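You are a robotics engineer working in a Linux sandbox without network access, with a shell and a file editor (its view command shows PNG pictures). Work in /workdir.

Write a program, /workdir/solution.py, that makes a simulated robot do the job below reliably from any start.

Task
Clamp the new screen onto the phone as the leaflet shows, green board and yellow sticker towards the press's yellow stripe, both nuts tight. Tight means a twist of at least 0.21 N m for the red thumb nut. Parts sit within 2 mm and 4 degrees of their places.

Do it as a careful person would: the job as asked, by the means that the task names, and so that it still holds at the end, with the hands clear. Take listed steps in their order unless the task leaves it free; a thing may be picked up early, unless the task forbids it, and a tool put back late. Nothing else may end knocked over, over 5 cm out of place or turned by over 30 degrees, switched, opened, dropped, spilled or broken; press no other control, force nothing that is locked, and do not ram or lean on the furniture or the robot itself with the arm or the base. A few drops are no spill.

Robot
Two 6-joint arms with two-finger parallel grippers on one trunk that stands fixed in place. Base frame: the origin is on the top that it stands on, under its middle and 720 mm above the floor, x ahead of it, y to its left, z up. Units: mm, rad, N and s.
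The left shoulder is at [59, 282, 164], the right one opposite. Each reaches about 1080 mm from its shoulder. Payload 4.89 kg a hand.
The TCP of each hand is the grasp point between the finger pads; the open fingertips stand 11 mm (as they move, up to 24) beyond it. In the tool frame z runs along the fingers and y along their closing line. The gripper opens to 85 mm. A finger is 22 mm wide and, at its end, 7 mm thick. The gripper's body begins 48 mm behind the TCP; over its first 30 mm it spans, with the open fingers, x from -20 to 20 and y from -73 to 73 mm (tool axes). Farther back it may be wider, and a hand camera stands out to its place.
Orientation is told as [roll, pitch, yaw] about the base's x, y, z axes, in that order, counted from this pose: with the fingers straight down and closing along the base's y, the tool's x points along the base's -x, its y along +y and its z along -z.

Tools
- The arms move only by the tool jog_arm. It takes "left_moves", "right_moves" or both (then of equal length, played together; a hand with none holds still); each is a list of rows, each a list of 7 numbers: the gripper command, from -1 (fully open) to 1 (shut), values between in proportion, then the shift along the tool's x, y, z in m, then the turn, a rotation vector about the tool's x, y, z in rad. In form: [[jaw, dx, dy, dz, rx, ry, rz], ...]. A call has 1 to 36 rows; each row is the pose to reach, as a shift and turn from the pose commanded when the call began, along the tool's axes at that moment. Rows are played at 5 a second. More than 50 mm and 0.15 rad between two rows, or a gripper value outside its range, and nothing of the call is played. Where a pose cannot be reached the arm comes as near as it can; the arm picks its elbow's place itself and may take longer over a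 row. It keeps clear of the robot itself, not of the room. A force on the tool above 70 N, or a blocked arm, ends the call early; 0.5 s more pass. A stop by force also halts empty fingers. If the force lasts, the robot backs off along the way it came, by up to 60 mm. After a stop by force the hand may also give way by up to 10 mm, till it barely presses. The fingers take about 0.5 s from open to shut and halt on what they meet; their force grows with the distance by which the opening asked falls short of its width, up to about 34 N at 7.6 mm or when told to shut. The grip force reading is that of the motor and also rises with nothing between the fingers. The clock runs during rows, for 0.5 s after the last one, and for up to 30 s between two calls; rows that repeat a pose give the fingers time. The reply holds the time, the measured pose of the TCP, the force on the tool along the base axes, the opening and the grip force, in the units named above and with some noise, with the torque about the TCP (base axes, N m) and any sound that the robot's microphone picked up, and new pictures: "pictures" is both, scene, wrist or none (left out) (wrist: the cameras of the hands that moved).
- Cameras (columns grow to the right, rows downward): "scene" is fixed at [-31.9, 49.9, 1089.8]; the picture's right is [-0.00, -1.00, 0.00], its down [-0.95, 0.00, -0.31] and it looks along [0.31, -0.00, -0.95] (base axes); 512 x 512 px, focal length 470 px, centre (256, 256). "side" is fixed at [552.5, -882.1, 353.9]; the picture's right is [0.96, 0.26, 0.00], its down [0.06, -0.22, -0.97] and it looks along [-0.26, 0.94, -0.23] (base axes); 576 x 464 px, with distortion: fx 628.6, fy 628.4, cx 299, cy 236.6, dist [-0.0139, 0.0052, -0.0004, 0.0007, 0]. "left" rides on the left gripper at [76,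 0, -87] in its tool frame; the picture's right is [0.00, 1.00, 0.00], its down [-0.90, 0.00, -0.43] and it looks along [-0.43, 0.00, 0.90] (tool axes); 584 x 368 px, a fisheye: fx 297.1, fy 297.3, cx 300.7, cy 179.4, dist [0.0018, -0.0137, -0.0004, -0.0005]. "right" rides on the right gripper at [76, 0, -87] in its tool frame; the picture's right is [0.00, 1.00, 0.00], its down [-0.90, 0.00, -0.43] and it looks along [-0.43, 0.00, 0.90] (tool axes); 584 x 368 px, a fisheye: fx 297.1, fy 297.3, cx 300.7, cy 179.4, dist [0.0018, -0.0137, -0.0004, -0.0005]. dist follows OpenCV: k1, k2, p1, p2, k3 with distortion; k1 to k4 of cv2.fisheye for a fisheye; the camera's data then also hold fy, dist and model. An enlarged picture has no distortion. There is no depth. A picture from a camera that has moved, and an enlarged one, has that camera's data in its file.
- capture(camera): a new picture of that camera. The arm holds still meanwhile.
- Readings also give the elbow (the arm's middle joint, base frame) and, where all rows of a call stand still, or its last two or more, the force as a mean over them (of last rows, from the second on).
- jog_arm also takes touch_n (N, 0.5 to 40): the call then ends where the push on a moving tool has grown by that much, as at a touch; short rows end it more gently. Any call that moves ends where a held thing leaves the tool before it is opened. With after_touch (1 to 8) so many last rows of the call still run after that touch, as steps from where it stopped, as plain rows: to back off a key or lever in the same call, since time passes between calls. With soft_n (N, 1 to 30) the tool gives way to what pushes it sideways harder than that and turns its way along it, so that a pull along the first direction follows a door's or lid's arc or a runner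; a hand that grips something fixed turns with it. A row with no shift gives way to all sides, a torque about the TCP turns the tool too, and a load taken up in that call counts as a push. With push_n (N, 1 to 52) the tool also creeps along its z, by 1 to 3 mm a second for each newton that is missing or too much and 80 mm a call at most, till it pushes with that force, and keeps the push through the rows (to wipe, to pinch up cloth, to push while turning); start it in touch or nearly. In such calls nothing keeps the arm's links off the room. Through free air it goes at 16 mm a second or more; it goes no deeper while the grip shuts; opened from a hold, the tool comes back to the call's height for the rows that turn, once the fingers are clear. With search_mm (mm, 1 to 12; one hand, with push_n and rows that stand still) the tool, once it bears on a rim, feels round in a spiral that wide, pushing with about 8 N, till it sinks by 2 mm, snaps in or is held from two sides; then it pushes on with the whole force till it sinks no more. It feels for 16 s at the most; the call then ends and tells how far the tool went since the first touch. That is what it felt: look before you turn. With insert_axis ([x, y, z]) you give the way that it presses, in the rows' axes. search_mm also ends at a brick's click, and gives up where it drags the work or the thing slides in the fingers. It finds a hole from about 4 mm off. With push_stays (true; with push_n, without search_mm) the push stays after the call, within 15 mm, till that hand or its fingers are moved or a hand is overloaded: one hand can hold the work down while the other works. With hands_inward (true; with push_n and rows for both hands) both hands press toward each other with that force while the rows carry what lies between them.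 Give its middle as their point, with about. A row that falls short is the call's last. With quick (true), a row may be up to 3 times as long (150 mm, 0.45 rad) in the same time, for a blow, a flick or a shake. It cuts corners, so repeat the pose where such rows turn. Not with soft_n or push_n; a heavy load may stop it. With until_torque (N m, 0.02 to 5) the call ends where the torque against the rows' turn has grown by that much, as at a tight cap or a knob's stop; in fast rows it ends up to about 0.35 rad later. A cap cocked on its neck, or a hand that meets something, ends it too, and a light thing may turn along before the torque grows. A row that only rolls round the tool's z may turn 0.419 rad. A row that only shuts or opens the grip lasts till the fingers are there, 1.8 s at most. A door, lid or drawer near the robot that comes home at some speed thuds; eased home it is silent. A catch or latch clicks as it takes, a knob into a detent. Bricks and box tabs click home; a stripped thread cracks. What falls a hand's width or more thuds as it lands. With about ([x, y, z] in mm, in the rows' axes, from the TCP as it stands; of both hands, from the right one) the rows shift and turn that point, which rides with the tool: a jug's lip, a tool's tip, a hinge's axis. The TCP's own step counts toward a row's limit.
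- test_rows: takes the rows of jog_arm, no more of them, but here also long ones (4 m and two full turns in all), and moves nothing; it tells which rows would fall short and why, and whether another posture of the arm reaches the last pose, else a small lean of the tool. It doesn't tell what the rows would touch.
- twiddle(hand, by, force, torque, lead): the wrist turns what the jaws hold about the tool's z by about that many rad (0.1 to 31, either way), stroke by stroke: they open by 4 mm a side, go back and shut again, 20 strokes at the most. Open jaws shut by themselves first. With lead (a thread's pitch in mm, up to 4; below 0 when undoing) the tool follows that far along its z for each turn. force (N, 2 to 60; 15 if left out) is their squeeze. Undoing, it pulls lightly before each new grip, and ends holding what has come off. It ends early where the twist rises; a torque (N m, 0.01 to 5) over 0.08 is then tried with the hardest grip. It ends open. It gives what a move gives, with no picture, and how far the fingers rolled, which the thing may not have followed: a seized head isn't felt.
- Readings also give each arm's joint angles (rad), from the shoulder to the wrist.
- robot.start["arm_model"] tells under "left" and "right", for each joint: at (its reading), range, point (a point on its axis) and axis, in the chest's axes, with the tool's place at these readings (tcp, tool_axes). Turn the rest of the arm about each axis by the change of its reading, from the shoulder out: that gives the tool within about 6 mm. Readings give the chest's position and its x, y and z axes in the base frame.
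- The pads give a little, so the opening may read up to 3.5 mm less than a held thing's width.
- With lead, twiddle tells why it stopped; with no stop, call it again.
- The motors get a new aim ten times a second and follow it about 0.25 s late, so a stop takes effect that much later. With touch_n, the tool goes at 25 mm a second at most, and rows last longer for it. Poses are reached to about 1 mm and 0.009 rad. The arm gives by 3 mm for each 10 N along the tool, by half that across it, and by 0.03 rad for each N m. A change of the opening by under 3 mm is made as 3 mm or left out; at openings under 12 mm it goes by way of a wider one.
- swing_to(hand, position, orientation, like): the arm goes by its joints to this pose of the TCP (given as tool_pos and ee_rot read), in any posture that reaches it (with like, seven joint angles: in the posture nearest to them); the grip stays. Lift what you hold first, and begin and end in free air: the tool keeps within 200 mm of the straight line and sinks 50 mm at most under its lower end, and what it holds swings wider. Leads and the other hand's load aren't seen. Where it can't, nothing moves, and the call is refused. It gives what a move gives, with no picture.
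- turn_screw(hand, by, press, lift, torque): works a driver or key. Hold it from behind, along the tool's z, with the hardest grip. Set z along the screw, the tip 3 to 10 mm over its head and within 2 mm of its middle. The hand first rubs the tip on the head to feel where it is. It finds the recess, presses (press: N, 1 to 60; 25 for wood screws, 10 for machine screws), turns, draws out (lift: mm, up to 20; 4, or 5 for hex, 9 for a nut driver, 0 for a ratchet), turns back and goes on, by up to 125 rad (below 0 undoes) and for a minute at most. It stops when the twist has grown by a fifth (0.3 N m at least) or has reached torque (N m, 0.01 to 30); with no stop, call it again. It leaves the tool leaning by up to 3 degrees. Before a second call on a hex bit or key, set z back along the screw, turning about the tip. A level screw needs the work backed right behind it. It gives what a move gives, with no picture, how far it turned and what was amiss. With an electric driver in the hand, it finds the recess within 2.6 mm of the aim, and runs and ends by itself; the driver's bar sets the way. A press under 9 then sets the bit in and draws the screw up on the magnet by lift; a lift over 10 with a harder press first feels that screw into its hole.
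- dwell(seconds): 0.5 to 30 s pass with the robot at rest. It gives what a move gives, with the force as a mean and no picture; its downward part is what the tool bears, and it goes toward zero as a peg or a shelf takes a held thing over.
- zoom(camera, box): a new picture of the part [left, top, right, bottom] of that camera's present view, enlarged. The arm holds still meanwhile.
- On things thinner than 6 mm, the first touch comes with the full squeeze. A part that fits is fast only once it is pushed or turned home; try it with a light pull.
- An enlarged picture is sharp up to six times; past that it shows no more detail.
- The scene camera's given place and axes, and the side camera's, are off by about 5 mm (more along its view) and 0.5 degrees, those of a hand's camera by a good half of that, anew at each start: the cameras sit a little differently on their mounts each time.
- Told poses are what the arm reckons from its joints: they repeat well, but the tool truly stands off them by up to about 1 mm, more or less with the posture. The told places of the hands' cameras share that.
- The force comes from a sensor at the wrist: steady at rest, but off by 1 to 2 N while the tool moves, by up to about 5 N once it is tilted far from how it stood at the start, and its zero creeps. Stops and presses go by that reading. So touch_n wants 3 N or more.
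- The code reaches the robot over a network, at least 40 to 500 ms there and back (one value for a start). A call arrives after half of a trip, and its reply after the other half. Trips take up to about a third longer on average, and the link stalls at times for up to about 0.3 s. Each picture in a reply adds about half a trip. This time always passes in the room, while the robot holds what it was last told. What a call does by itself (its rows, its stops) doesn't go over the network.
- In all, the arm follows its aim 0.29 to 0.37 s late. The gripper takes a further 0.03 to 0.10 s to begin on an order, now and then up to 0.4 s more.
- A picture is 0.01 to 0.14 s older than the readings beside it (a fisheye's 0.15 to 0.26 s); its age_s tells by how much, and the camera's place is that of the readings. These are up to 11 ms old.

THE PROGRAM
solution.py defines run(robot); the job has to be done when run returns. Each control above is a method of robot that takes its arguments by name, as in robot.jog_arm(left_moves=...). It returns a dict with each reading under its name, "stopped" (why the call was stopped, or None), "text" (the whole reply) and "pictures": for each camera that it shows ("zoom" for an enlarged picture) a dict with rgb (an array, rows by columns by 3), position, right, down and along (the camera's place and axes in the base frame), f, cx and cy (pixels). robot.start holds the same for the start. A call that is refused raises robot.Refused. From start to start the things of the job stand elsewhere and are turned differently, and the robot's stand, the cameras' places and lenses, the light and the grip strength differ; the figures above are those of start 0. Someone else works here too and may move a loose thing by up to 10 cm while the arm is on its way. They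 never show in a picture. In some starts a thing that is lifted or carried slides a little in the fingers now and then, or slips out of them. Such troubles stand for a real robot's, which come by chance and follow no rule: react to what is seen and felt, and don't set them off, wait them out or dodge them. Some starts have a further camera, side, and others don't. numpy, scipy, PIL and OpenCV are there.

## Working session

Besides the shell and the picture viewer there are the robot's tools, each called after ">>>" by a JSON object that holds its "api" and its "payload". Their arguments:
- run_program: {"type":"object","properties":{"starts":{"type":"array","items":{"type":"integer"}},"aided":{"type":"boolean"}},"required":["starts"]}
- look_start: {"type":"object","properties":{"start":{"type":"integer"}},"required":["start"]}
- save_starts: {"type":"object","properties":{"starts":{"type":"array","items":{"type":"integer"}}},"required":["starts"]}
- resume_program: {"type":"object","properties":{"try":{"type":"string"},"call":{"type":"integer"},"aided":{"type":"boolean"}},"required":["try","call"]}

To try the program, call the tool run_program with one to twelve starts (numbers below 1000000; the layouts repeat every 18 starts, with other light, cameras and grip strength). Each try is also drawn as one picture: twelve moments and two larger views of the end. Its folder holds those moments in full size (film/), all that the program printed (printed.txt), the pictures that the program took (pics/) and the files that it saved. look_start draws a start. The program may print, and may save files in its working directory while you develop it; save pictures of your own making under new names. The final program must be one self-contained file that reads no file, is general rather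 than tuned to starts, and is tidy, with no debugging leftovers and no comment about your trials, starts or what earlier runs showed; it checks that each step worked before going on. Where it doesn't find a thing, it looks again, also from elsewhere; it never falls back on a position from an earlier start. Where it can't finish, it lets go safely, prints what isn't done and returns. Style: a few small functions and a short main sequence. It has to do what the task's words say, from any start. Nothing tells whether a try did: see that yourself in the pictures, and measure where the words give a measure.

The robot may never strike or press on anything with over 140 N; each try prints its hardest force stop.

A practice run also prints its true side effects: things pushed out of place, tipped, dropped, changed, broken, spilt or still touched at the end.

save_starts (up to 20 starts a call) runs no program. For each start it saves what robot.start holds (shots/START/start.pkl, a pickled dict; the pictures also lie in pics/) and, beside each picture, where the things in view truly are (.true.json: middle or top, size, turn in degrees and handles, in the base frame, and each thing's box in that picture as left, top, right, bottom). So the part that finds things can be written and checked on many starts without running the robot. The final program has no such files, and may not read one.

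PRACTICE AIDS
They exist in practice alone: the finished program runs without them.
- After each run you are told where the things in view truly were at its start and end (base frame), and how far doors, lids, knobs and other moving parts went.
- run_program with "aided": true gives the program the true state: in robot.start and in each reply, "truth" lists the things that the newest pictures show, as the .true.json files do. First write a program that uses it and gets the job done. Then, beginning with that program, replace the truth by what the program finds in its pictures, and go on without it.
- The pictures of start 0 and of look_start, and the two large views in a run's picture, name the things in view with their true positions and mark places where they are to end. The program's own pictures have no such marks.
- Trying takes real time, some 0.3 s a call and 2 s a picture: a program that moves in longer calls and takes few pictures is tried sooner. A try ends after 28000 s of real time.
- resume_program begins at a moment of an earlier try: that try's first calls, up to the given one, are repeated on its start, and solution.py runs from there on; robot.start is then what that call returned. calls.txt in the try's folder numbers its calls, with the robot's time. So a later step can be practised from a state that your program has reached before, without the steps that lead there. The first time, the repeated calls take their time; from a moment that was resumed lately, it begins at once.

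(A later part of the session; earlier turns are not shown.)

```bash
cd /workdir; cat src/d_job.py
```

```text
# ---------------------------------------------------------------- the job

TRIES = 10  # how often a step is tried
HOVER = 135.0  # TCP height from which things are looked at; what is held then clears the studs
HIGH = 370.0  # TCP height that clears the leaflets
LYING = (8, 8, 1, 0.02, 0.02, 0.15)  # how well a spotted thing's pose is known
HELD = (3, 1, 2, 0.01, 0.08, 0.02)  # how a thing may shift in the fingers
SEATED = (1, 1, 3, 0.03, 0.03, 0.03)  # how a thing may lie off its seat
THREADED = (1, 1, 1, 0.003, 0.003, 0.01)  # how a nut may stand on its stud
SUPPORT = 0.45  # the share of a thing's outlines that a picture must bear out
OFF_CENTRE = 33.0  # the fingers pass between the brackets if they grip within this of the middle
BESIDE = pose(0, -95, HOVER)  # where, in the press's frame, a carried thing is turned and waits
NUDGES = [(0, 0), (0, 0), (1, 0), (-1, 0), (0, 1), (0, -1), (1, 1), (1, -1), (-1, 1), (-1, -1)]  # if it sticks
STEEP = 0.36  # a thing that leans sideways by more leaves no room for a finger at its foot
CRAMPED = 170.0  # this near to an arm's base, no grip may reach a thing
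SHOVE = 130.0  # far enough to push a thing past the brackets and a stud
SLANT = 0.87  # how far the hand may lean away from its camera, close above the mat
FLAT = np.pi / 4  # the angle from one flat of a nut to the next
STROKE = 3.5 * FLAT  # the wrist turns a nut from this twist to its opposite
WIDE = NUT.width + 24  # an opening that leaves a nut room if the press shifts
TIGHT = 0.35  # N m that a nut is tightened to

# How a thing may lie that has fallen onto or against another: height, roll and pitch.
STACKED = [(0, 0, 0), (14, 0, 0), (34, 0, 0), (48, 0, 0)]
LEANING = [(z, way * roll, way * pitch) for way in (1, -1) for z, roll, pitch in (
    (8, 0.28, 0), (20, 0.75, 0), (38, 0.3, 0), (8, 0, 0.13), (25, 0, 0.4), (52, 0, 0.4))]


def outline(thing, place, margin=0.0):
    length, width = thing.length + 2 * margin, thing.width + 2 * margin
    return moved(place, slab(length, width, 6 if thing.ways else width / 2, [0, thing.height]))


def alike(thing, seen, other):
    """Of the poses in which a symmetrical thing looks as seen, the one nearest to other."""
    turn = numbers(inv(seen) @ other)[5]
    if thing.ways:
        turn = round(turn * thing.ways / (2 * np.pi)) * 2 * np.pi / thing.ways
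    return seen @ pose(yaw=turn)


def flat(place):
    x, y, _, _, _, yaw = numbers(place)
    return pose(x, y, yaw=yaw)


def apart(one, other):
    return norm(one[:2, 3] - other[:2, 3])


def could_lie(thing, place):
    return -5 < outline(thing, place)[:, 2].min() < 52 and tilt(place) < (1.1 if thing.ways else 0.2)


def grip_height(thing, roll=0.0):
    """The TCP's height above a thing's underside: the fingers cover 5 mm of its side, if the mat lets them."""
    return fingertips(thing.width) + max(min(0.2 * thing.height, thing.height - 5), 10 * abs(roll) - 1)


def standing_proud(thing, off):
    """How much higher than it should a thing stands that lies so far off its seat."""
    return outline(thing, off)[:, 2].max() - thing.height if thing.ways else off[2, 3] - THREAD * (thing is NUT)


def rim_above(z):
    """How far the brackets or studs that take a part stand above its seat at this height."""
    return (BRACKET_TOP if z < BRACKET_TOP else STUD_TOP) - z


def wind_up(arm, twist, height):
    """Roll an open hand back for a stroke and centre it on its nut. Returns the nut's height, if it shows."""
    arm.roll(twist)
    guess = pose(*arm.aim[:2, 3], height)
    view = arm.look(outline(NUT, guess, margin=4)).behind(arm.fingers())
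    seen, support = max((fit([view], NUT, guess, THREADED, reach)[:2] for reach in (2, 4, 9)), key=lambda hit: hit[1])
    print("  nut", arm.side, fmt(inv(guess) @ seen), round(support, 2), round(height, 2))  # DBG
    if support < SUPPORT:
        return None
    arm.move(pose(*seen[:3, 3] + [0, 0, grip_height(NUT)], yaw=numbers(arm.aim)[5]))
    return seen[2, 3]


def fmt(m):  # DBG
    n = numbers(m)  # DBG
    return f"[{n[0]:.2f} {n[1]:.2f} {n[2]:.2f} | {np.degrees(n[3]):.2f} {np.degrees(n[4]):.2f} {np.degrees(n[5]):.2f}]"  # DBG


def TRUTH(reply):  # DBG
    t = reply.get("truth") or []  # DBG
    TRUTH.p = ([e["yaw"] for e in t if e["name"] == "gold pressure bar"] or [getattr(TRUTH, "p", 0)])[0]  # DBG
    return [int((e["yaw"] - TRUTH.p) % 360) for e in sorted(t, key=lambda e: e["centre"][1]) if "red thumb" in e["name"] and e["centre"][2] > 50]  # DBG


class Job:
    """The two arms, and what is known of the bench and of the work done so far."""

    def __init__(self, robot):
        self.robot = robot
        self.arms = [Arm(robot, side) for side in ("left", "right")]
        self.arm = self.arms[1]
        self.press = pose(260, 0, 0)  # the bench in front of the robot, to steer by till the press is seen
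        self.placed = []  # (thing, its seat in the press's frame)
        self.thing = self.held = None  # what the working hand holds, and its pose in that hand
        self.overviews = []
        self.emptied = []  # places that things have left since the overviews were taken
        self.to_tall = None  # over BENCH, the distance to the nearest big thing
        self.mishaps = 0  # how often the present step has gone wrong

    # ---- getting about

    def working_first(self):
        return sorted(self.arms, key=lambda arm: arm is not self.arm)

    def go(self, goal, arm=None):
        """Travel to a pose; where the arm falls short on the way, it goes round by the press."""
        arm, hub = arm or self.arm, self.press @ BESIDE
        for stops in ([goal], [arm.from_polar(*arm.polar(hub)[:3]), goal]):
            if all(arm.play(arm.route(stop, hub)) for stop in stops):
                return
            if arm.reply["stopped"]:
                break
        raise Trouble(f"the {arm.side} arm {arm.reply['stopped'] or 'could not get through'}")

    def rise(self):
        """Lift the hand straight up to the height that it travels at."""
        arm = self.arm
        arm.move(raised(arm.aim, max(HOVER - arm.aim[2, 3], 0)), 25)

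    def park(self, arm, twist=0.0):
        """Fold an arm back behind its shoulder, where the other arm can reach past it."""
        self.go(arm.from_polar(540, arm.outward * 2.5, HIGH, twist=twist), arm)

    def use(self, arm):
        """Bring this arm out over the middle of the bench, and the other one away."""
        if arm is not self.arm:
            self.park(self.arm)
            self.arm = arm
            self.go(arm.from_polar(*arm.polar(self.press)[:2], HIGH))

    def survey(self):
        """Two wide pictures of the bench from the working arm, looking out and looking back."""
        arm, views = self.arm, []
        for x, yaw in ((350, 0), (250, -arm.outward * 0.9 * np.pi)):
            self.go(pose(x, arm.outward * (120 - self.mishaps % 3 * 30), HIGH, yaw=yaw))
            views.append(arm.look())
        return views

    def scene(self):
        return View(self.robot.capture(camera="scene")["pictures"]["scene"])

    # ---- the press

    def start(self):
        """Survey the bench, and measure the press and each hand camera's mount."""
        for arm in self.arms:
            self.use(arm)
            for attempt in range(3):
                self.mishaps = attempt
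                views = self.survey()
                if self.spot_press(views) and self.calibrate(views):
                    break
            else:
                raise Trouble("the press could not be measured")
            self.overviews += views
        taken = self.taken_up()
        paint(taken, moved(self.press, slab(PLATE.length + 30, PLATE.width + 30, 0, [0])), 0)
        tall = cv2.morphologyEx(taken, cv2.MORPH_OPEN, np.ones((37, 37)))
        self.to_tall = distance_to(cv2.dilate(tall, np.ones((15, 15))) & taken)

    def taken_up(self):
        """A mask of the bench where no overview shows bare mat."""
        return (sum(view.colours(0)["mat"] for view in self.overviews) == 0).astype(np.uint8)

    def spot_press(self, views):
        """Place the press roughly, by its plate or else by the top of the stack on it. False if unseen."""
        thing, seat = ([(PLATE, np.eye(4))] + [entry for entry in self.placed if entry[0].ways])[-1]
        for tried in (views, [self.scene()]):
            found = [fit([view], thing, guess, (8, 8, 4, 0.01, 0.01, 0.1), 8)[:2]
                     for view in tried for _, guess in spot(view, thing, seat[2, 3])]
            print("  spot press", [(fmt(p), float(round(s, 2))) for p, s in found])  # DBG
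            place, support = max(found, key=lambda hit: hit[1], default=(None, 0))
            if support > SUPPORT:
                self.press = flat(alike(thing, place, self.press @ seat) @ inv(seat))
                return True
        return False

    def calibrate(self, earlier):
        """Fit the press and the camera's mount together, to views from four sides."""
        arm, press, views = self.arm, self.press, []
        stands = [press @ pose(x, 0, HOVER, yaw=yaw)
                  for x, yaw in ((-15, 0), (15, np.pi), (50, np.pi / 2), (-50, -np.pi / 2))]
        for stand in sorted(stands, key=lambda place: arm.polar(place)[5]):
            if abs(arm.polar(stand)[5]) < 2.95:
                self.go(stand)
                views.append(arm.look(outline(PLATE, press)))
                press, support, change = fit(views, EMPTY_PRESS, press, (8, 8, 0.01, 0.004, 0.004, 0.1), 12,
                                             camera_spread=(3, 3, 6, 0.006, 0.006, 0.006))
                print("cal", arm.side, fmt(press), round(support, 2), fmt(arm.mount @ change))  # DBG
                if support < 0.6:
                    return False
                press[2, 3], arm.mount = 0, arm.mount @ change
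                for view in views + earlier:
                    view.camera = view.camera @ change
        self.press = flat(press)
        return True

    def covers(self):
        """The solids that may hide the press from the hand camera."""
        things = [(thing, self.press @ seat) for thing, seat in self.placed]
        if self.thing:
            things.append((self.thing, self.arm.pose @ self.held))
        return self.arm.fingers() + [outline(*entry) for entry in things]

    def backdrop(self, thing):
        """The solids against which a thing shows no outline."""
        return [moved(self.press, face.points) for face in brackets()] if thing is SCREEN else []

    def on_press(self, points):
        return (abs(moved(inv(self.press), points)[..., :2]) < [PLATE.length / 2, PLATE.width / 2]).all(-1).any()

    def fit_press(self, view, shift):
        """The press's pose in a picture, if it lies within shift (mm) of where it was."""
        press, support, _ = fit([view.behind(self.covers())], EMPTY_PRESS, self.press,
                                (shift / 2, shift / 2, 0.4, 0.002, 0.002, shift / 200), shift + 1)
        print("  press", fmt(inv(self.press) @ press), round(support, 2))  # DBG
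        return press if support > 0.6 else None

    def measure_press(self, stand):
        """Measure the press from this hand pose in its own frame, following it if it has moved."""
        for attempt in range(4):
            self.go(self.press @ stand)
            view = self.arm.look(outline(PLATE, self.press))
            press = self.fit_press(view, 10 if attempt else 5)
            if press is not None:
                shift, self.press = apart(press, self.press), flat(press)
                if shift < 3:
                    return view
            elif attempt:
                self.spot_press(self.survey())
        raise Trouble("the press could not be measured")

    # ---- picking a part up

    def sightings(self, thing):
        """Places where the thing may lie, each with its picture; then new pictures are taken."""
        yield from self.spotted(thing, self.overviews)
        self.overviews, self.emptied = [], []
        for arm in self.working_first():
            self.use(arm)
            views = self.survey()
            self.overviews += views
            yield from self.spotted(thing, views)
        yield from self.spotted(thing, [self.scene()])

    def spotted(self, thing, views):
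        found = [(score, place, view) for view in views for score, place in spot(view, thing)]
        tried, least = list(self.emptied), 0.25 if thing.ways or self.mishaps > 1 else 0.4
        for score, place, view in sorted(found, key=lambda hit: -hit[0]):
            if score > least and self.loose(thing, place) and all(apart(place, other) > 25 for other in tried):
                tried.append(place)
                least = max(least, 0.6 * score)
                print("  sighting", fmt(place), round(score, 2))  # DBG
                yield place, view

    def loose(self, thing, place):
        """Whether a sighting can be of a loose part, not of a fitted one or of something big."""
        fitted = any(other.name == thing.name and apart(place, self.press @ seat) < 24 for other, seat in self.placed)
        middle = place[:3, 3]
        return at(self.to_tall, middle)[0] > 8 and not fitted and (self.mishaps or not self.on_press(middle))

    def locate(self, view, thing, near):
        """The thing's pose in a picture, about there, or None. After a mishap it need not lie flat."""
        guesses = [near]
        slides = (0, 15, -15) if thing is BAR else (0,)  # its end may lie outside the picture
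        for z, roll, pitch in (STACKED + LEANING * (thing.ways > 0)) if self.mishaps else [(near[2, 3], 0, 0)]:
            guesses += [guess @ pose(x, roll=roll, pitch=pitch) for _, guess in spot(view, thing, z) for x in slides
                        if apart(guess, near) < 160 and self.loose(thing, guess)]
        fits = [fit([view], thing, guess, LYING, reach)[:2] for guess in guesses for reach in (3, 8)]
        fits = [(support - tilt(seen) / 5 - abs(seen[2, 3]) / 300 - apart(seen, near) / 500, seen)
                for seen, support in fits
                if support > SUPPORT + tilt(seen) / 8 and self.loose(thing, seen) and could_lie(thing, seen)]
        print("  hover", self.arm.side, [(fmt(p), float(round(s, 2))) for s, p in sorted(fits, key=lambda hit: -hit[0])[:3]])  # DBG
        return alike(thing, max(fits, key=lambda hit: hit[0])[1], near) if fits else None

    def fallen(self, thing, near):
        """The shape and pose of a round part if it lies there on its rim or upside down, else None."""
        near = pose(*near[:2, 3], max(near[2, 3], 0))
        view = self.arm.look(outline(thing, near, margin=20)).behind(self.arm.fingers())
        best, most = None, 0.65
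        for shape in [thing] + [shape for shape in FALLEN if shape.name == thing.name]:
            steps = product(np.arange(6) * np.pi / 6, (0, 6, -6)) if shape.ways else [(0, 0)]
            for (yaw, x), reach in product(steps, (4, 10)):
                seen, support, _ = fit([view], shape, near @ pose(yaw=yaw) @ pose(x), LYING, reach)
< truncated lines 296-448 >
...lay(line(arm.aim, low, 12) + line(low, pose(*away) @ low))
        self.rise()
        if thing.quarters:
            self.turn_over()
            raise Trouble(f"the {thing.name} had to be turned over")
        self.check_hold()

    def turn_over(self):
        """Set the held round part down beside the press, and right it by quarter turns, gripping it aslant."""
        arm, thing = self.arm, self.thing
        self.lay_down([self.press @ pose(x, -125, yaw=yaw) for x in range(-150, 151, 25) for yaw in (0, np.pi)])
        place = pose(*(arm.pose @ self.held)[:2, 3], yaw=numbers(arm.pose)[5])
        self.release()
        for middle in [thing.height / 2, thing.width / 2][:thing.quarters]:
            hold = pose(1.3 * middle - 15.5, 0, fingertips(thing.width) - 3)  # a finger's corner just clears the mat
            for z, lean, opening in ((middle, SLANT, 0), (5, SLANT - np.pi / 2, thing.width + 20)):
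                above = place @ pose(z=45, pitch=lean) @ hold
                if not arm.move(above):
                    raise Trouble(f"the {thing.name} could not be turned over")
                arm.move(raised(above, z - 45), 1.5, touch_n=4)
                print("  slant", fmt(inv(place) @ arm.pose @ inv(hold)), arm.read("contact_force"), arm.read("gripper_width"))  # DBG
                arm.jaws(opening)
                arm.look()  # DBG
                arm.move(above, 10)

    # ---- carrying a part and putting it in

    def in_hand(self):
        """Measure the held thing's pose in the hand anew. Returns the picture."""
        arm, thing = self.arm, self.thing
        if not arm.holds(thing.width):
            raise Trouble(f"the {thing.name} is not in the fingers")
        view = arm.look(outline(thing, arm.pose @ self.held))
        clear = view.behind(self.backdrop(thing) if thing.ways else arm.fingers())
        pivot = pose(z=-fingertips(thing.width) + 2)
        slides = [pivot @ pose(x, 0, z, 0, pitch) @ inv(pivot)
                  for pitch in (0, 0.15, -0.15, 0.35, -0.35) for x, z in ((0, 0), (4, 0), (-4, 0), (0, -3))]
        best, most = None, 0.0
        for slide in slides:
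            seen, support, _ = fit([clear], thing, arm.pose @ slide @ self.held, HELD, 2 + thing.length / 50,
                                   squeeze=0.05 if "pad" in thing.name else 1e-6)
            if support > most + 0.03:
                best, most = seen, support
            if most > (0.7 if thing.ways else 0.55):
                break
        if most < SUPPORT:
            raise Trouble(f"the {thing.name} does not show in the fingers as it should")
        self.held = alike(thing, inv(arm.pose) @ best, self.held)
        print("  in hand", fmt(self.held), round(most, 2), arm.read("gripper_width"), "" if slide is slides[0] else "multi")  # DBG
        return view

    def easier_way(self, seat):
        """The held thing's seat, turned the way that suits the wrist if it fits both ways round."""
        def effort(way):
            twist = self.arm.polar(self.press @ way @ inv(self.held))[5]
            return abs(twist - self.arm.twist) + 10 * (abs(twist) > 2.6)

        return min(seat, seat @ pose(yaw=np.pi), key=effort) if self.thing.ways == 2 else seat

    def put(self, seat):
        """Lower the held thing onto its seat; it stays in the fingers."""
        arm, thing = self.arm, self.thing
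        seat, z = self.easier_way(seat), seat[2, 3]
        rim, depth = rim_above(z), THREAD * (thing is NUT)
        self.measure_press(BESIDE @ flat(seat @ inv(self.held)))
        self.check_hold()
        arm.move(self.press @ seat @ pose(z=HOVER - z + self.held[2, 3]) @ inv(self.held))
        for nudge in NUDGES:
            arm.move(self.press @ seat @ pose(z=rim + 6) @ inv(self.held), 15)
            view = self.check_hold()
            if not thing.ways:
                view = arm.look(outline(PLATE, self.press))
            press = None if thing is BAR else self.fit_press(view, 1.5)
            place = (self.press if press is None else press) @ seat
            arm.move(place @ pose(*nudge, rim + 2) @ inv(self.held))
            arm.move(place @ pose(*nudge, depth - 1) @ inv(self.held), 1.5, touch_n=8 if thing.ways else 4)
            self.in_hand()
            off = inv(place) @ arm.pose @ self.held
            print("  down", not arm.reply["stopped"], fmt(off), arm.read("contact_force"), arm.read("torque"))  # DBG
            if standing_proud(thing, off) < min(rim - 2, 5.5):
                return
            arm.move(raised(arm.aim, rim + 6 - off[2, 3]), 8)
        raise Trouble(f"the {thing.name} did not go into its place")

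    def check_hold(self):
        """Measure the hold, which has to leave the hand clear of brackets and studs."""
        view = self.in_hand()
        if abs(self.held[0, 3]) > OFF_CENTRE or tilt(self.held) > 0.2:
            raise Trouble(f"the {self.thing.name} needs a better grip")
        return view

    def release(self):
        self.arm.jaws(self.thing.width + 12)
        self.thing = self.held = None
        self.rise()

    def lay_down(self, places):
        """Lower what the hand holds onto the mat at the barest of these places, which also sets it level."""
        arm, thing = self.arm, self.thing
        room = distance_to(self.taken_up())
        spine = np.linspace(-1, 1, 5)[:, None] * [(thing.length - thing.width) / 2, 0, 0]
        hold = inv(flat(self.held))
        places.sort(key=lambda place: apart(place, arm.aim) / 30 + abs(arm.polar(place @ hold)[5])
                    - min(at(room, moved(place, spine)).min() - thing.width / 2, 35))
        for place in places[:20]:
            goal = raised(place @ hold, fingertips(thing.width) + 2.5)
            if self.can_reach(goal):
                self.go(raised(goal, HOVER - goal[2, 3]))
                if arm.move(raised(goal, 10), 5, touch_n=10):
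                    arm.move(goal, 1.5, touch_n=10)
                print("  laid", fmt(arm.pose), arm.read("contact_force"))  # DBG
                if arm.aim[2, 3] < max(goal[2, 3], -self.held[2, 3]) + 5:
                    break
                self.rise()
                if not arm.holds_anything():
                    break

    def let_go(self):
        """Leave the hand empty and above everything."""
        arm = self.arm
        for _ in range(3):
            if self.thing and arm.holds_anything():
                with suppress(Trouble):
                    self.rise()
                    self.lay_down([pose(x, y, yaw=numbers(self.press)[5] + way * np.pi / 2)
                                   for x, y, way in product(range(150, 430, 20), range(-200, 300, 20), range(4))])
                    self.release()
        self.thing = self.held = None
        if arm.opening == 0:
            arm.jaws(NUT.width)
        self.rise()

    def seen_on(self, thing, seat):
        """Look at a thing in the press. Returns how it lies off its seat, or None if it is not there."""
        arm = self.arm
        guesses = [seat @ pose(z=z) for z in (0, 3, 6, 9)] + [seat @ pose(yaw=np.pi)] * (thing.ways == 1)
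        stand = pose(z=HOVER) @ flat(inv(self.press) @ arm.aim)
        for shift in ((-15, 0), (0, 25), (0, -25)):
            self.measure_press(stand @ pose(*shift))
            view = arm.look(outline(thing, self.press @ seat)).behind(arm.fingers() + self.backdrop(thing))
            seen, support = max((fit([view], thing, self.press @ guess, SEATED, 2)[:2] for guess in guesses),
                                key=lambda hit: hit[1])
            off = alike(thing, inv(self.press @ seat) @ seen, np.eye(4))
            print("  seated", fmt(off), round(support, 2))  # DBG
            if support > SUPPORT + 0.12 and norm(off[:2, 3]) < 2.5 and abs(numbers(off)[5]) < 0.07:
                return off
        return None

    def in_place(self, thing, seat):
        off = self.seen_on(thing, seat)
        return off is not None and standing_proud(thing, off) < min(rim_above(seat[2, 3]) - 1, 6)

    def fell_in(self, thing, seat):
        """Whether the thing lies in its place although the step went wrong."""
        with suppress(Trouble):
            self.go(self.press @ pose(z=HOVER) @ flat(seat))
            if not thing.ways or shows_mark(self.arm.look(), thing, self.press @ seat):
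                return self.in_place(thing, seat)
        return False

    def install(self, thing, x, z):
        """One step of the leaflet, tried again after a mishap."""
        seat = pose(x, 0, z, yaw=np.pi * (x < 0))
        for attempt in range(TRIES):
            self.mishaps = attempt
            try:
                self.pick(thing)
                self.put(seat)
                self.release()
                if self.in_place(thing, seat):
                    break
                raise Trouble(f"the {thing.name} does not lie in its place")
            except Trouble as trouble:
                print(f"Mishap: {trouble}.")
                print("  TROUBLE", trouble, self.arm.reply["stopped"])  # DBG
                self.let_go()
                if self.fell_in(thing, seat):
                    break
                self.overviews = []
        else:
            raise Trouble(f"the {thing.name} could not be fitted")
        self.placed.append((thing, seat))
        if thing is NUT:
            self.run_down(seat)

    # ---- the nuts

    def reach_nut(self, seat):
        """Lower the open fingers about a nut on its stud. Returns its height above its seat."""
        arm = self.arm
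        arm.opening = NUT.width + 12
        self.rise()
        self.go(self.press @ pose(z=HOVER) @ flat(seat) @ pose(-15))
        for _ in range(3):
            off = self.seen_on(NUT, seat)
            if off is not None and arm.move(self.press @ raised(seat, off[2, 3] + grip_height(NUT)), 5, touch_n=8):
                return off[2, 3]
            self.rise()
        raise Trouble("the fingers did not get about a nut")

    def run_down(self, seat):
        """Spin a nut down its stud to one flat short of its seat. Counting flats is finer than looking."""
        arm, gap = self.arm, THREAD
        self.reach_nut(seat)
        for _ in range(16):
            seen = wind_up(arm, STROKE, seat[2, 3] + gap)
            if seen is None:
                self.reach_nut(seat)
                continue
            gap = np.clip(gap, seen - seat[2, 3] - 1, seen - seat[2, 3] + 1)
            turn = min((round(gap / PITCH * 8) - 1) * FLAT, 2 * STROKE)
            if turn <= 0:
                return
            arm.jaws(0)
            arm.roll(STROKE - turn, PITCH, until_torque=0.25)
            print("  stroke", not arm.reply["stopped"], round(turn, 2), arm.read("contact_force"), arm.read("torque"), TRUTH(arm.reply))  # DBG
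            gap -= (STROKE - arm.twist) / (2 * np.pi) * PITCH
            arm.jaws(NUT.width + 12)
        raise Trouble("a nut does not run down its stud")

    def both(self, opening, steps):
        """Give both hands this opening and each a small step, in one call."""
        goals, rows = [], {}
        for arm, (shift, turn) in zip(self.arms, steps):
            arm.opening = opening
            goals.append(pose(*shift) @ arm.aim @ pose(z=-PITCH * turn / (2 * np.pi), yaw=-turn))
            rows.update(arm.rows(goals[-1:] * 2))
        reply = self.robot.jog_arm(**rows)
        for arm, goal in zip(self.arms, goals):
            arm.arrived(reply, goal)

    def readings(self, name):
        return np.array([arm.read(name) for arm in self.arms])

    def turn_nuts(self):
        """One stroke of both hands. Returns how far they rolled till both nuts resisted.

        A nut resists if it bears the full twist, or pries the fingers apart with its corners.
        """
        still = [((0, 0, 0), 0)] * 2
        self.both(WIDE, still)
        rest, zero = self.readings("contact_force"), self.readings("torque")[:, 2]
        self.both(0, still)
        self.both(0, [((0, 0, -1.5), 0)] * 2)
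        if not all(arm.holds(NUT.width) for arm in self.arms):
            raise Trouble("a nut is not between the fingers")
        narrowest, rolled, resists = NUT.width, np.zeros(2), np.zeros(2, bool)
        log = []  # DBG
        while not resists.all() and rolled.max() < STROKE:
            twist, width = self.readings("torque")[:, 2] - zero, self.readings("gripper_width")
            narrowest = np.minimum(narrowest, width)
            resists |= (twist > TIGHT) | (width > narrowest + 1)
            log.append((twist, width, norm(self.readings("contact_force") - rest - [0, 0, 3], axis=1) > 6, TRUTH(self.arm.reply)[::-1]))  # DBG
            turns = np.where(twist < 0.15, 0.1, 0.04) * ~resists
            shifts = 0.08 * (self.readings("contact_force") - rest - [0, 0, 3]).clip(-4, 4)  # no pull, no side force
            self.both(0, zip(shifts, turns))
            rolled += turns
        for k in (0, 1):  # DBG
            print("  both", "+-"[k], resists[k], rolled[k].round(2), " ".join(f"{t[k] * 100:.0f}" + "~" * int(c[k]) + (f"/{w[k]}" if w[k] > 28 else "") for t, w, c, _ in log), log[0][3][k:k + 1], TRUTH(self.arm.reply)[::-1][k:k + 1])  # DBG
        self.both(WIDE, still)
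        return rolled.max()

    def tighten(self):
        """Turn both nuts at once, one in each hand, which keeps the bar level and the press still."""
        nuts = sorted((self.press @ seat for thing, seat in self.placed if thing is NUT), key=lambda nut: -nut[1, 3])
        height = nuts[0][2, 3]
        self.rise()
        for arm in self.working_first():
            nut, arm.opening = nuts[self.arms.index(arm)], WIDE
            self.go(arm.from_polar(*arm.polar(nut)[:2], HOVER), arm)
            if not arm.move(raised(arm.aim, height + grip_height(NUT) - HOVER), 5, touch_n=8):
                raise Trouble("the fingers did not get about a nut")
        firm = 0
        for _ in range(8):
            for arm, twist in zip(self.arms, (0, STROKE)):  # so that each camera swings on its own side
                wind_up(arm, twist, height)
            firm = firm + 1 if self.turn_nuts() < 1.5 * FLAT else 0
            if firm == 2:
                return
        raise Trouble("the nuts did not get tight")

    def withdraw(self):
        """Let go, and take both hands away."""
        for arm in self.working_first():
            self.arm = arm
            with suppress(Trouble, self.robot.Refused):
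                self.let_go()
                self.park(arm, arm.twist)


def run(robot):
    job = Job(robot)
    try:
        job.start()
        for thing, x, z in STEPS:
            print("=====", thing.name, job.arm.reply["time"])  # DBG
            job.install(thing, x, z)
        job.tighten()
        print("Done: the screen is clamped and both nuts are tight.")
    except (Trouble, robot.Refused) as trouble:
        left = [f"fit the {thing.name}" for thing, _, _ in STEPS[len(job.placed):]] + ["tighten the nuts"]
        print(f"Stopped: {trouble}. Not done: {', '.join(left)}.")
    job.withdraw()
```

```bash
cd /workdir; sed -n 294,452p src/d_job.py
```

```text
            for (yaw, x), reach in product(steps, (4, 10)):
                seen, support, _ = fit([view], shape, near @ pose(yaw=yaw) @ pose(x), LYING, reach)
                score = support - tilt(seen) - abs(seen[2, 3] - near[2, 3]) / 30
                if score > 0.5:  # DBG
                    print("  posture", shape.quarters, round(score, 2), fmt(seen))  # DBG
                if score > most:
                    best, most = (shape, seen) if shape.quarters else None, score
                if most > 0.85:
                    return best
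        return best

    def plate_in_way(self, thing, grip):
        """Whether a finger would stand on the press's plate in this grip."""
        tips = moved(grip, slab(22, thing.width + 28, 0, [-fingertips(thing.width)]))
        return self.on_press(tips[tips[:, 2] < PLATE.height - 1.5])

    def grips(self, arm, thing, place, view):
        """(cost, hand pose) of each way to grip the thing, those with most room about them first."""
        others = cv2.morphologyEx(1 - view.colours(0)["mat"], cv2.MORPH_OPEN, np.ones((2, 2)))
        eye, own = view.camera[:3, 3], outline(thing, place, margin=3)
        paint(others, eye + (own - eye) * eye[2] / (eye[2] - own[:, 2:]), 0)
        to_any = distance_to(others)
        studs = moved(self.press, np.array([[x, 0, 0] for x in STUDS]))[:, :2]
        ranked = []
        for shift in (0, 15, -15, 30, -30, 48, -48) if thing.length > thing.width else (0,):
            for yaw in np.arange(0, 2 * np.pi, np.pi if thing.ways else np.pi / 12):
                grip = place @ pose(shift, 0, grip_height(thing, numbers(place)[3]), yaw=yaw)
                fingers = moved(grip, slab(22, thing.width + 28, 0, [0]))
                body = moved(grip, np.array([[0, 66, 0], [0, -66, 0], [-85, 0, 0]]))
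                twist = arm.polar(grip)[5]
                cost = (abs(shift) / 3 + 20 * (abs(shift) > OFF_CENTRE) + abs(twist) + 2 * abs(twist - arm.twist)
                        + 3 * (5 - at(to_any, fingers)).clip(0).sum()
                        + 60 * self.plate_in_way(thing, grip)
                        + 0.5 * (35 - at(self.to_tall, body)).clip(0).sum()
                        + 2 * (28 - norm(body[:2, None, :2] - studs, axis=2)).clip(0).sum())
                if abs(twist) < 2.9:  # chance varies the choice when a step keeps going wrong
                    ranked.append((cost + np.random.uniform(0, 15 * max(self.mishaps - 1, 0)), grip))
        return sorted(ranked, key=lambda pair: pair[0])

    def can_reach(self, goal):
        above = raised(goal, HOVER - goal[2, 3])
        return self.arm.reaches(self.arm.route(above, self.press @ BESIDE) + line(above, goal))

    def plan_grip(self, thing, place, view):
        """Choose the arm and a grip that it can reach; awkward grips come last."""
        def effort(arm):
            distance = arm.polar(place)[0]
            return distance - 150 * (arm is self.arm) + 1000 * (distance < 290)

        for low, high in ((0, 30), (30, np.inf)):
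            for arm in sorted(self.arms, key=effort):
                for cost, grip in self.grips(arm, thing, place, view)[:16]:
                    if low <= cost < high:
                        self.use(arm)
                        if arm.aim[2, 3] > HIGH - 50:  # lower down it reaches farther
                            self.go(arm.from_polar(*arm.polar(self.press @ BESIDE)[:3], twist=arm.twist))
                        if self.can_reach(grip):
                            print("  plan", arm.side, round(cost), round((inv(place) @ grip)[0, 3]))  # DBG
                            return grip
        return None

    def approach(self, thing, place, view):
        """Close in on a sighting, looking again on the way. Returns the thing as it lies, its pose and the grip."""
        for _ in range(6):
            if abs(numbers(place)[3]) > STEEP or tilt(place) > 0.6:
                place = self.shove(thing, place)
            grip = self.plan_grip(thing, place, view)
            if grip is None:
                near, far = sorted(self.arms, key=lambda arm: arm.polar(place)[0])
                if not thing.ways or near.polar(place)[0] > CRAMPED:
                    return None
                self.use(far)
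                place = self.shove(thing, place, inward=True)
                continue
            arm = self.arm
            arm.opening = thing.width + 14
            self.go(raised(grip, HOVER - grip[2, 3]))
            view = arm.look()
            seen = self.locate(view, thing, place)
            fallen = not (thing.ways or thing.quarters) and self.fallen(thing, place if seen is None else seen)
            if fallen:
                thing, place = fallen
                continue
            if seen is None:
                return None
            change, hold, place = numbers(inv(place) @ seen), inv(place) @ grip, seen
            if norm(change[:3]) > 14 or norm(change[3:]) > 0.15:
                continue
            if self.mishaps and thing.ways and self.plate_in_way(thing, place @ hold):
                place = self.shove(thing, place)
                continue
            arm.move(place @ hold @ pose(z=35))
            seen, support, _ = fit([arm.look(outline(thing, place))], thing, place, LYING, 3)
            print("  low", fmt(seen), round(support, 2))  # DBG
            if support > (0.55 if self.mishaps else 0.7) and apart(seen, place) < 3:  # else it may be on the move
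                seen = alike(thing, seen, place)
                return thing, seen, seen @ hold
            self.rise()
        return None

    def shove(self, thing, place, inward=False):
        """Push a thing by its end to give the fingers room. Returns its new place.

        It goes away from the press; inward, it goes toward it, and the hand leans clear of the other arm.
        """
        arm, lean = self.arm, 0.45 * inward
        way = flat(place) @ pose(yaw=np.pi * ((place[:2, 0] @ (place - self.press)[:2, 3] < 0) != inward))
        arm.opening = 0
        for gap in (18, 10):
            start = way @ pose(-thing.length / 2 - gap, 0, max(place[2, 3] - 2, 1.5) + 11 * lean)
            start = pose(*thing.height * place[:2, 2]) @ start @ pose(yaw=np.pi / 2)
            start = min(start, start @ pose(yaw=np.pi), key=lambda hand: abs(arm.polar(hand)[5]))
            start = start @ pose(pitch=-lean) @ pose(z=fingertips(0))
            self.rise()
            self.go(raised(start, HOVER - start[2, 3]))
            if not arm.move(start, 4, touch_n=4):
                arm.move(raised(arm.aim, 2))
            print("  hook", fmt(inv(start) @ arm.pose), arm.read("contact_force"))  # DBG
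            if arm.aim[2, 3] - fingertips(0) < outline(thing, place)[:, 2].max() - 1:  # low enough to catch it
                break
        arm.move(pose(*SHOVE * way[:2, 0]) @ arm.aim, 6, touch_n=11)
        print("  pulled", fmt(inv(start) @ arm.pose), arm.read("contact_force"))  # DBG
        shift = (arm.aim - start)[:2, 3]
        self.rise()
        return pose(*0.9 * shift) @ flat(place)

    def pick(self, thing):
        """Find the thing, grip it and lift it."""
        for sighting, view in self.sightings(thing):
            found = self.approach(thing, sighting, view)
            if found:
                break
        else:
            raise Trouble(f"the {thing.name} was not found")
        arm, (thing, place, grip) = self.arm, found
        self.emptied += [sighting, place]
        if arm.move(grip @ pose(z=20)):
            arm.move(grip, 4, touch_n=6)
        if arm.aim[2, 3] > grip[2, 3] + 1.5:
            if self.mishaps and thing.ways:
                self.shove(thing, place)
            raise Trouble(f"the fingers met something beside the {thing.name}")
        arm.jaws(thing.width - 9)  # fingers that shut on nothing would reach down into the mat
        print("  grip", fmt(inv(arm.pose) @ place), arm.read("gripper_width"), arm.read("grip_force"), arm.read("contact_force"))  # DBG
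        if not arm.holds(thing.width):
            arm.jaws(thing.width + 14)
            raise Trouble(f"the fingers missed the {thing.name}")
        arm.jaws(0)
        self.thing, self.held = thing, inv(arm.pose) @ place
        if not thing.ways:
            self.held = alike(thing, self.held, np.eye(4))
        self.in_hand()
        away = 25 * grip[:2, 3] / norm(grip[:2, 3]) * (norm(grip[:2, 3]) < 150)  # from the camera's post
        low = raised(arm.aim, 22)
        arm.play(line(arm.aim, low, 12) + line(low, pose(*away) @ low))
        self.rise()
        if thing.quarters:
            self.turn_over()
            raise Trouble(f"the {thing.name} had to be turned over")
```

```bash
cd /workdir; cat src/a_models.py src/c_arm.py; cat exp/h.py
```

```text
"""Clamp a new screen onto a phone in the screen press, in the leaflet's order.

Poses are 4x4 matrices in mm. A hand's frame sits at its TCP, with z up, y along the
closing line and x pointing away from its camera. A thing's frame sits in the middle of
its underside, with x toward the end that belongs at the press's yellow stripe.
"""
from collections import namedtuple
from contextlib import suppress
from copy import copy
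from itertools import product

import cv2
import numpy as np
from numpy.linalg import inv, norm
from scipy.ndimage import gaussian_filter, map_coordinates
from scipy.optimize import least_squares
from scipy.spatial.transform import Rotation


class Trouble(Exception):
    """A step cannot be finished."""


# ---------------------------------------------------------------- poses

def pose(x=0.0, y=0.0, z=0.0, roll=0.0, pitch=0.0, yaw=0.0):
    matrix = np.eye(4)
    matrix[:3, :3] = Rotation.from_euler("xyz", [roll, pitch, yaw]).as_matrix()
    matrix[:3, 3] = x, y, z
    return matrix


def numbers(matrix):
    """The arguments of pose() that give this matrix."""
    return np.r_[matrix[:3, 3], Rotation.from_matrix(matrix[:3, :3]).as_euler("xyz")]


def moved(matrix, points):
    return points @ matrix[:3, :3].T + matrix[:3, 3]


def raised(matrix, by):
    return pose(z=by) @ matrix


def tilt(matrix):
    return np.arccos(min(matrix[2, 2], 1.0))


def wrap(angle):
    return (angle + np.pi) % (2 * np.pi) - np.pi


# ---------------------------------------------------------------- the things of the job

Face = namedtuple("Face", "points colour sign", defaults=[1])  # convex; sign -1 is a hole
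Thing = namedtuple("Thing", "name length width height ways faces quarters", defaults=[0])  # ways 0 is round


def slab(length, width, radius, levels, x=0.0, y=0.0):
    """Corner points of a rounded rectangle, or a disc, at each of the given heights."""
    angles = (np.arange(32) + 0.5) * np.pi / 16
    rim = np.c_[np.cos(angles), np.sin(angles)]
    rim = np.unique(radius * rim + np.sign(rim) * (np.array([length, width]) / 2 - radius), axis=0)
    return np.array([[x + u, y + v, z] for z in levels for u, v in rim])


def disc(diameter, levels, x=0.0):
    return slab(diameter, diameter, diameter / 2, levels, x)


def on_edge(thing):
    """A round part as it stands on its rim."""
    rim = disc(thing.width, [-4.2, 4.2])[:, ::-1] + [0, 0, thing.width / 2]
    return Thing(thing.name, 9, thing.width, thing.width, 2, [Face(rim, thing.faces[0].colour)], quarters=1)


def brackets():
    """The eight chamfered walls that hold the stack at its corners."""
    end = np.r_[slab(4, 21, 0, [16, 34.4], 66.6, 23.1), slab(2.4, 21, 0, [36], 67.4, 23.1)]
    side = np.r_[slab(21, 4, 0, [16, 34.4], 58.1, 31.6), slab(21, 2.4, 0, [36], 58.1, 32.4)]
    return [Face(wall * [u, v, 1], "dark") for wall in (end, side) for u in (1, -1) for v in (1, -1)]


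STUDS = (86.0, -86.0)
STUD_TOP = 75.0
THREAD = 7.5  # how far above its seat a nut meets the thread
PITCH = 1.25
BRACKET_TOP = 36.0
PLATE = Thing("press", 214, 92, 16, 1, [
    Face(slab(213.2, 91.2, 5, [15.7]), "pale"),
    Face(slab(11.8, 79.8, 0, [16], 99.1), "yellow")])
EMPTY_PRESS = PLATE._replace(faces=PLATE.faces + brackets())
RED_PAD = Thing("red pad", 128, 58, 6, 2, [Face(slab(128, 58, 6, [0.5, 5.7]), "red")])
BLUE_PAD = Thing("blue pad", 128, 58, 6, 2, [Face(slab(128, 58, 6, [0.5, 5.7]), "blue")])
PHONE = Thing("phone body", 128, 58, 8, 1, [
    Face(slab(128, 58, 6, [7.9]), "pale"),
    Face(slab(66, 46, 2, [6.1], -8), "dark"),
    Face(slab(12, 8, 0, [6.1], -51), "orange"),
    Face(slab(30, 50, 2, [6.1], 45), "green")])
SCREEN = Thing("screen", 128, 58, 4, 1, [
    Face(slab(127.9, 57.9, 6, [3.8]), "dark"),
    Face(slab(14.2, 30.2, 2, [4], 54.1), "yellow")])
BAR = Thing("pressure bar", 202, 50, 10, 2, [Face(slab(202, 50, 0, [9.8]), "yellow")] + [
    Face(disc(9.6, [9.8], x), "yellow", -1) for x in STUDS])
COLLAR = Thing("collar", 22, 22, 9, 0, [
    Face(disc(22.1, [0.5, 8.5]), "white"), Face(disc(9, [8.5]), "white", -1)])
NUT = Thing("thumb nut", 30, 30, 15, 0, [
    Face(disc(30.2, [5.6, 14.5]), "red"), Face(disc(8.7, [14.6]), "red", -1)])

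# How a round part may lie after a fall, so many quarter turns from upright.
FALLEN = [NUT._replace(faces=[Face(disc(30.2, [0.5, 9.4]), "red"), NUT.faces[1]], quarters=2),
          on_edge(NUT), on_edge(COLLAR)]

# The leaflet's steps: each part, and its seat along the press and above the bench.
STEPS = [(RED_PAD, 0, 16), (PHONE, 0, 22), (SCREEN, 0, 28), (BLUE_PAD, 0, 32), (BAR, 0, 38),
         *[(COLLAR, x, 48) for x in STUDS], *[(NUT, x, 57) for x in STUDS]]


# ---------------------------------------------------------------- moving

TOOL_AXES = np.array([-1.0, 1.0, -1.0])  # the tool's axes, as signs of the hand frame's
WRIST_OFFSET = 138.0  # how far the TCP lies beside the plane that an arm swings in
JOINT_STEPS = np.array([0.5, 0.5, 0.5, 0.002, 0.002, 0.005])  # the miss that the motors' steps explain
OPEN = 85.0


def fingertips(opening):
    """How far the fingertips stand beyond the TCP."""
    return np.interp(opening, [22, 30, 44, 58, 72, 85], [24.5, 24.1, 22.2, 19.8, 16.0, 11.2])


def line(start, goal, step=40.0):
    """Poses along a straight line, one for each row."""
    shift = goal[:3, 3] - start[:3, 3]
    turn = Rotation.from_matrix(start[:3, :3].T @ goal[:3, :3]).as_rotvec()
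    poses = []
    for part in np.linspace(0, 1, int(max(norm(shift) / step, norm(turn) / 0.12)) + 2)[1:]:
        poses.append(pose(*start[:3, 3] + part * shift))
        poses[-1][:3, :3] = start[:3, :3] @ Rotation.from_rotvec(part * turn).as_matrix()
    return poses


class Arm:
    """One arm, with its gripper and hand camera."""

    def __init__(self, robot, side):
        self.robot, self.side, self.reply = robot, side, robot.start
        self.outward = 1 if side == "left" else -1
        self.base = np.array(robot.start["arm_model"][side]["point"][0][:2])
        self.lens = robot.start["pictures"][side]
        self.mount = inv(self.pose) @ camera_pose(self.lens)
        self.aim, self.opening = self.pose, OPEN

    def read(self, name):
        return np.array(self.reply[f"{self.side}_{name}"])

    @property
    def pose(self):
        return pose(*self.read("tool_pos"), *self.read("ee_rot"))

    @property
    def twist(self):
        return self.polar(self.aim)[5]

    def rows(self, poses):
        rows, last = [], np.zeros(3)
        for target in poses:
            step = inv(self.aim) @ target
            turn = Rotation.from_matrix(step[:3, :3]).as_rotvec()
            last = min(turn, turn * (1 - 2 * np.pi / (norm(turn) + 1e-9)), key=lambda t: norm(t - last))
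            rows.append(np.r_[1 - 2 * self.opening / OPEN, step[:3, 3] * TOOL_AXES / 1000, last * TOOL_AXES].tolist())
        return {f"{self.side}_moves": rows}

    def reaches(self, poses):
        some = poses[::-(len(poses) // 30 + 1)][::-1]
        return "every row is in reach" in self.robot.test_rows(**self.rows(some))["text"]

    def play(self, poses, **options):
        """Run through the poses. False if the arm was stopped or fell short."""
        chunks = [poses[first:first + 24] for first in range(0, len(poses), 24)]
        return all(self.arrived(self.robot.jog_arm(**self.rows(chunk), **options), chunk[-1]) for chunk in chunks)

    def arrived(self, reply, goal):
        """Take in the reply to a move. False if the arm was stopped or fell short."""
        self.reply = reply
        miss = numbers(inv(goal) @ self.pose)
        if reply["stopped"] or norm(miss[:3]) > 4 or norm(miss[3:]) > 0.04:
            self.aim = self.pose
            return False
        # Rows count from the commanded pose, which is not told: it is reckoned from the misses.
        self.aim = goal @ pose(*miss - 0.75 * miss.clip(-JOINT_STEPS, JOINT_STEPS))
        return True

    def move(self, goal, step=40.0, **options):
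        return self.play(line(self.aim, goal, step) + [goal], **options)

    def roll(self, twist, lead=0.0, **options):
        """Roll the hand about its own axis to this twist, following a thread of that lead."""
        by = twist - self.twist
        turns = [*np.linspace(0, by, int(abs(by) / 0.4) + 2)[1:], by]
        return self.play([self.aim @ pose(z=lead * turn / (2 * np.pi), yaw=turn) for turn in turns], **options)

    def jaws(self, opening):
        self.opening = min(opening, OPEN)
        self.play([self.aim] * 3)

    def holds(self, width):
        return -5 < self.read("gripper_width") - width < 3

    def holds_anything(self):
        self.jaws(0)
        return self.read("gripper_width") > 2

    def polar(self, place):
        """Distance and bearing from the arm's base, height, tilt, and the last joint's twist."""
        x, y, z, roll, pitch, yaw = numbers(place) - [*self.base, 0, 0, 0, 0]
        distance, bearing = np.hypot(x, y), np.arctan2(y, x)
        return np.array([distance, bearing, z, roll, pitch, wrap(yaw - self.heading(distance, bearing))])

    def heading(self, distance, bearing):
        return bearing + self.outward * np.arcsin(min(WRIST_OFFSET / distance, 1))

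    def from_polar(self, distance, bearing, z, roll=0.0, pitch=0.0, twist=0.0):
        x, y = self.base + distance * np.array([np.cos(bearing), np.sin(bearing)])
        return pose(x, y, z, roll, pitch, twist + self.heading(distance, bearing))

    def route(self, goal, hub):
        """Poses that lead up, round the arm's base and down. Wide turns are made over the hub."""
        start, end, middle = self.polar(self.aim), self.polar(goal), self.polar(hub)
        twist = start[5].clip(-2.75, 2.75)
        stops = [start, np.r_[start[:5], twist], end.copy(), end]
        if abs(end[5] - twist) > 0.6:
            stops[2:2] = [np.r_[middle[:5], twist], np.r_[middle[:5], end[5]]]
        for stop in stops[1:-1]:
            stop[2] = max(start[2], end[2])
        poses = []
        for a, b in zip(stops, stops[1:]):
            span = abs(b - a)
            length = norm([span[0], span[1] * max(a[0], b[0]), span[2]])
            count = int(max(length / 32, (span[3:].sum() + 1.5 * span[1] + span[0] / 400) / 0.13) + 0.98)
            poses += [self.from_polar(*a + (b - a) * k / count) for k in range(1, count + 1)]
            poses += poses[-1:] * (count > 0)
        return poses + [goal]

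    def look(self, points=None):
        """A picture from the hand camera, enlarged on these points if any are given."""
        camera = self.pose @ self.mount
        if points is None:
            return View(self.robot.capture(camera=self.side)["pictures"][self.side], camera)
        pixels = View(self.lens, camera).project(points)
        size = np.array(self.lens["rgb"].shape[1::-1])
        low, high = (pixels.min(0) - 18).clip(0, size - 60), (pixels.max(0) + 18).clip(60, size)
        box = [int(edge) for edge in (*low, *high)]
        return View(self.robot.zoom(camera=self.side, box=box)["pictures"]["zoom"], camera)

    def fingers(self):
        """The two fingers as convex solids in the base frame."""
        gap = self.read("gripper_width") / 2
        return [moved(self.pose, np.r_[slab(22, 7, 0, [2 - fingertips(2 * gap)], 0, side * (gap + 3.5)),
                                       slab(26, 14, 0, [-4], 0, side * (gap + 7)),
                                       slab(36, 50, 0, [25, 45], 0, side * (gap + 20))]) for side in (1, -1)]


# ---- practice harness
import pickle, os, builtins


def print(*a, **k):
    with open("log.txt", "a") as f:
        builtins.print(*a, file=f)
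    if str(a[0]).startswith(("Done", "Stopped", "Mishap", "!")):
        builtins.print(*a)


KNOWN = {"head pan, tilt", "hardest press of base, trunk or arm so far", "stops so far", "stopped", "text", "time", "pictures", "truth", "fingers rolled", "strokes", "zoom", "capture", "taken", "enlarged"}


class Counting:
    def __init__(self, robot, count=0):
        self._robot, self.count = robot, count
        self.start, self.Refused = robot.start, robot.Refused

    def __getattr__(self, name):
        def call(**kw):
            self.count += 1
            reply = getattr(self._robot, name)(**kw)
            if reply.get("stopped") and "asked" not in reply["stopped"]:
                print("  STOP", self.count, name, reply["stopped"])
            hp = str(reply.get("hardest press of base, trunk or arm so far"))
            if hp != "None" and hp != self.__dict__.get("hp"):
                self.hp = hp
                print("-> arm press", self.count, hp[:150])
            for key in reply:
                if name not in ("zoom", "capture", "test_rows") and key not in KNOWN and not key.startswith(("left_", "right_", "chest", "left joints", "right joints")):
                    print("  KEY", self.count, name, key, str(reply[key])[:200])
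            return reply
        return call


def save(job, name):
    robot = job.robot
    job.robot = job.arms[0].robot = job.arms[1].robot = None
    views = job.overviews
    job.overviews = [(v.data, v.camera) for v in views]
    state = dict(job.__dict__); state["arms"] = [a.__dict__ for a in job.arms]; state["arm"] = job.arms.index(job.arm)
    state["placed"] = [(t.name, s) for t, s in job.placed]; state["thing"] = job.thing and job.thing.name
    pickle.dump((robot.count, state), open(f"state_{name}.pkl", "wb"))
    job.overviews = views
    job.robot = job.arms[0].robot = job.arms[1].robot = robot
    print("saved", name, "at call", robot.count)


def load(robot, path):
    count, state = pickle.load(open(path, "rb"))
    robot = Counting(robot, count)
    job = Job.__new__(Job); job.mishaps = 0; job.__dict__.update(state); job.robot = robot
    things = {t.name: t for t, _, _ in STEPS}
    job.arms = []
    for d in state["arms"]:
        a = Arm.__new__(Arm); a.__dict__.update(d); a.robot = robot; job.arms.append(a)
    job.arm = job.arms[state["arm"]]
    job.overviews = [View(*v) for v in state["overviews"]]
    job.placed = [(things[n], s) for n, s in state["placed"]]; job.thing = things.get(state["thing"])
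    return job


_install, _tighten, _run = Job.install, Job.tighten, run


def install(self, *a, **k):
    save(self, len(self.placed))
    return _install(self, *a, **k)


def tighten(self, *a, **k):
    save(self, len(self.placed))
    return _tighten(self, *a, **k)


Job.install, Job.tighten = install, tighten


def find_state(robot):
    import glob
    for f in sorted(glob.glob("/workdir/runs/*/state_*.pkl"), reverse=True):
        c, st = pickle.load(open(f, "rb"))
        r = st["arms"][st["arm"]]["reply"]
        if abs(r["time"] - robot.start["time"]) < 6 and all(norm(np.subtract(r[k + "_tool_pos"], robot.start[k + "_tool_pos"])) < 3 for k in ("left", "right")):
            print("state", f, c); return f


def carry_on(job, upto=10):
    try:
        for thing, x, z in STEPS[len(job.placed):upto]:
            print("=====", thing.name, job.arm.reply["time"])
            job.install(thing, x, z)
        if upto > 9:
            job.tighten()
        print("Done")
    except Trouble as t:
        print("Stopped", t)


def run(robot):
    if robot.start["time"] > 1:
        job = load(robot, find_state(robot))
        carry_on(job, globals().get("UPTO", 10))
        job.withdraw()
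    else:
        _run(Counting(robot))


def load_at(robot, path, side):
    job = load(robot, path)
    for a in job.arms:
        a.reply = robot.start; a.aim = a.pose; a.opening = min(85.0, float(a.read("gripper_width")))
    job.arm = job.arms[side == "right"]
    return job
```

```bash
cd /workdir; grep -n "=====" runs/080_start104/log.txt; awk '/===== red thumb nut/{c++} c>=1' runs/080_start104/log.txt | cut -c1-260 | tail -120
```

```text
11:===== red pad 156.1
28:===== phone body 206.1
45:===== screen 309.8
63:===== blue pad 360.6
80:===== pressure bar 451.7
96:===== collar 538.8
115:===== collar 624.9
139:===== thumb nut 677.6
175:===== thumb nut 826.6
```

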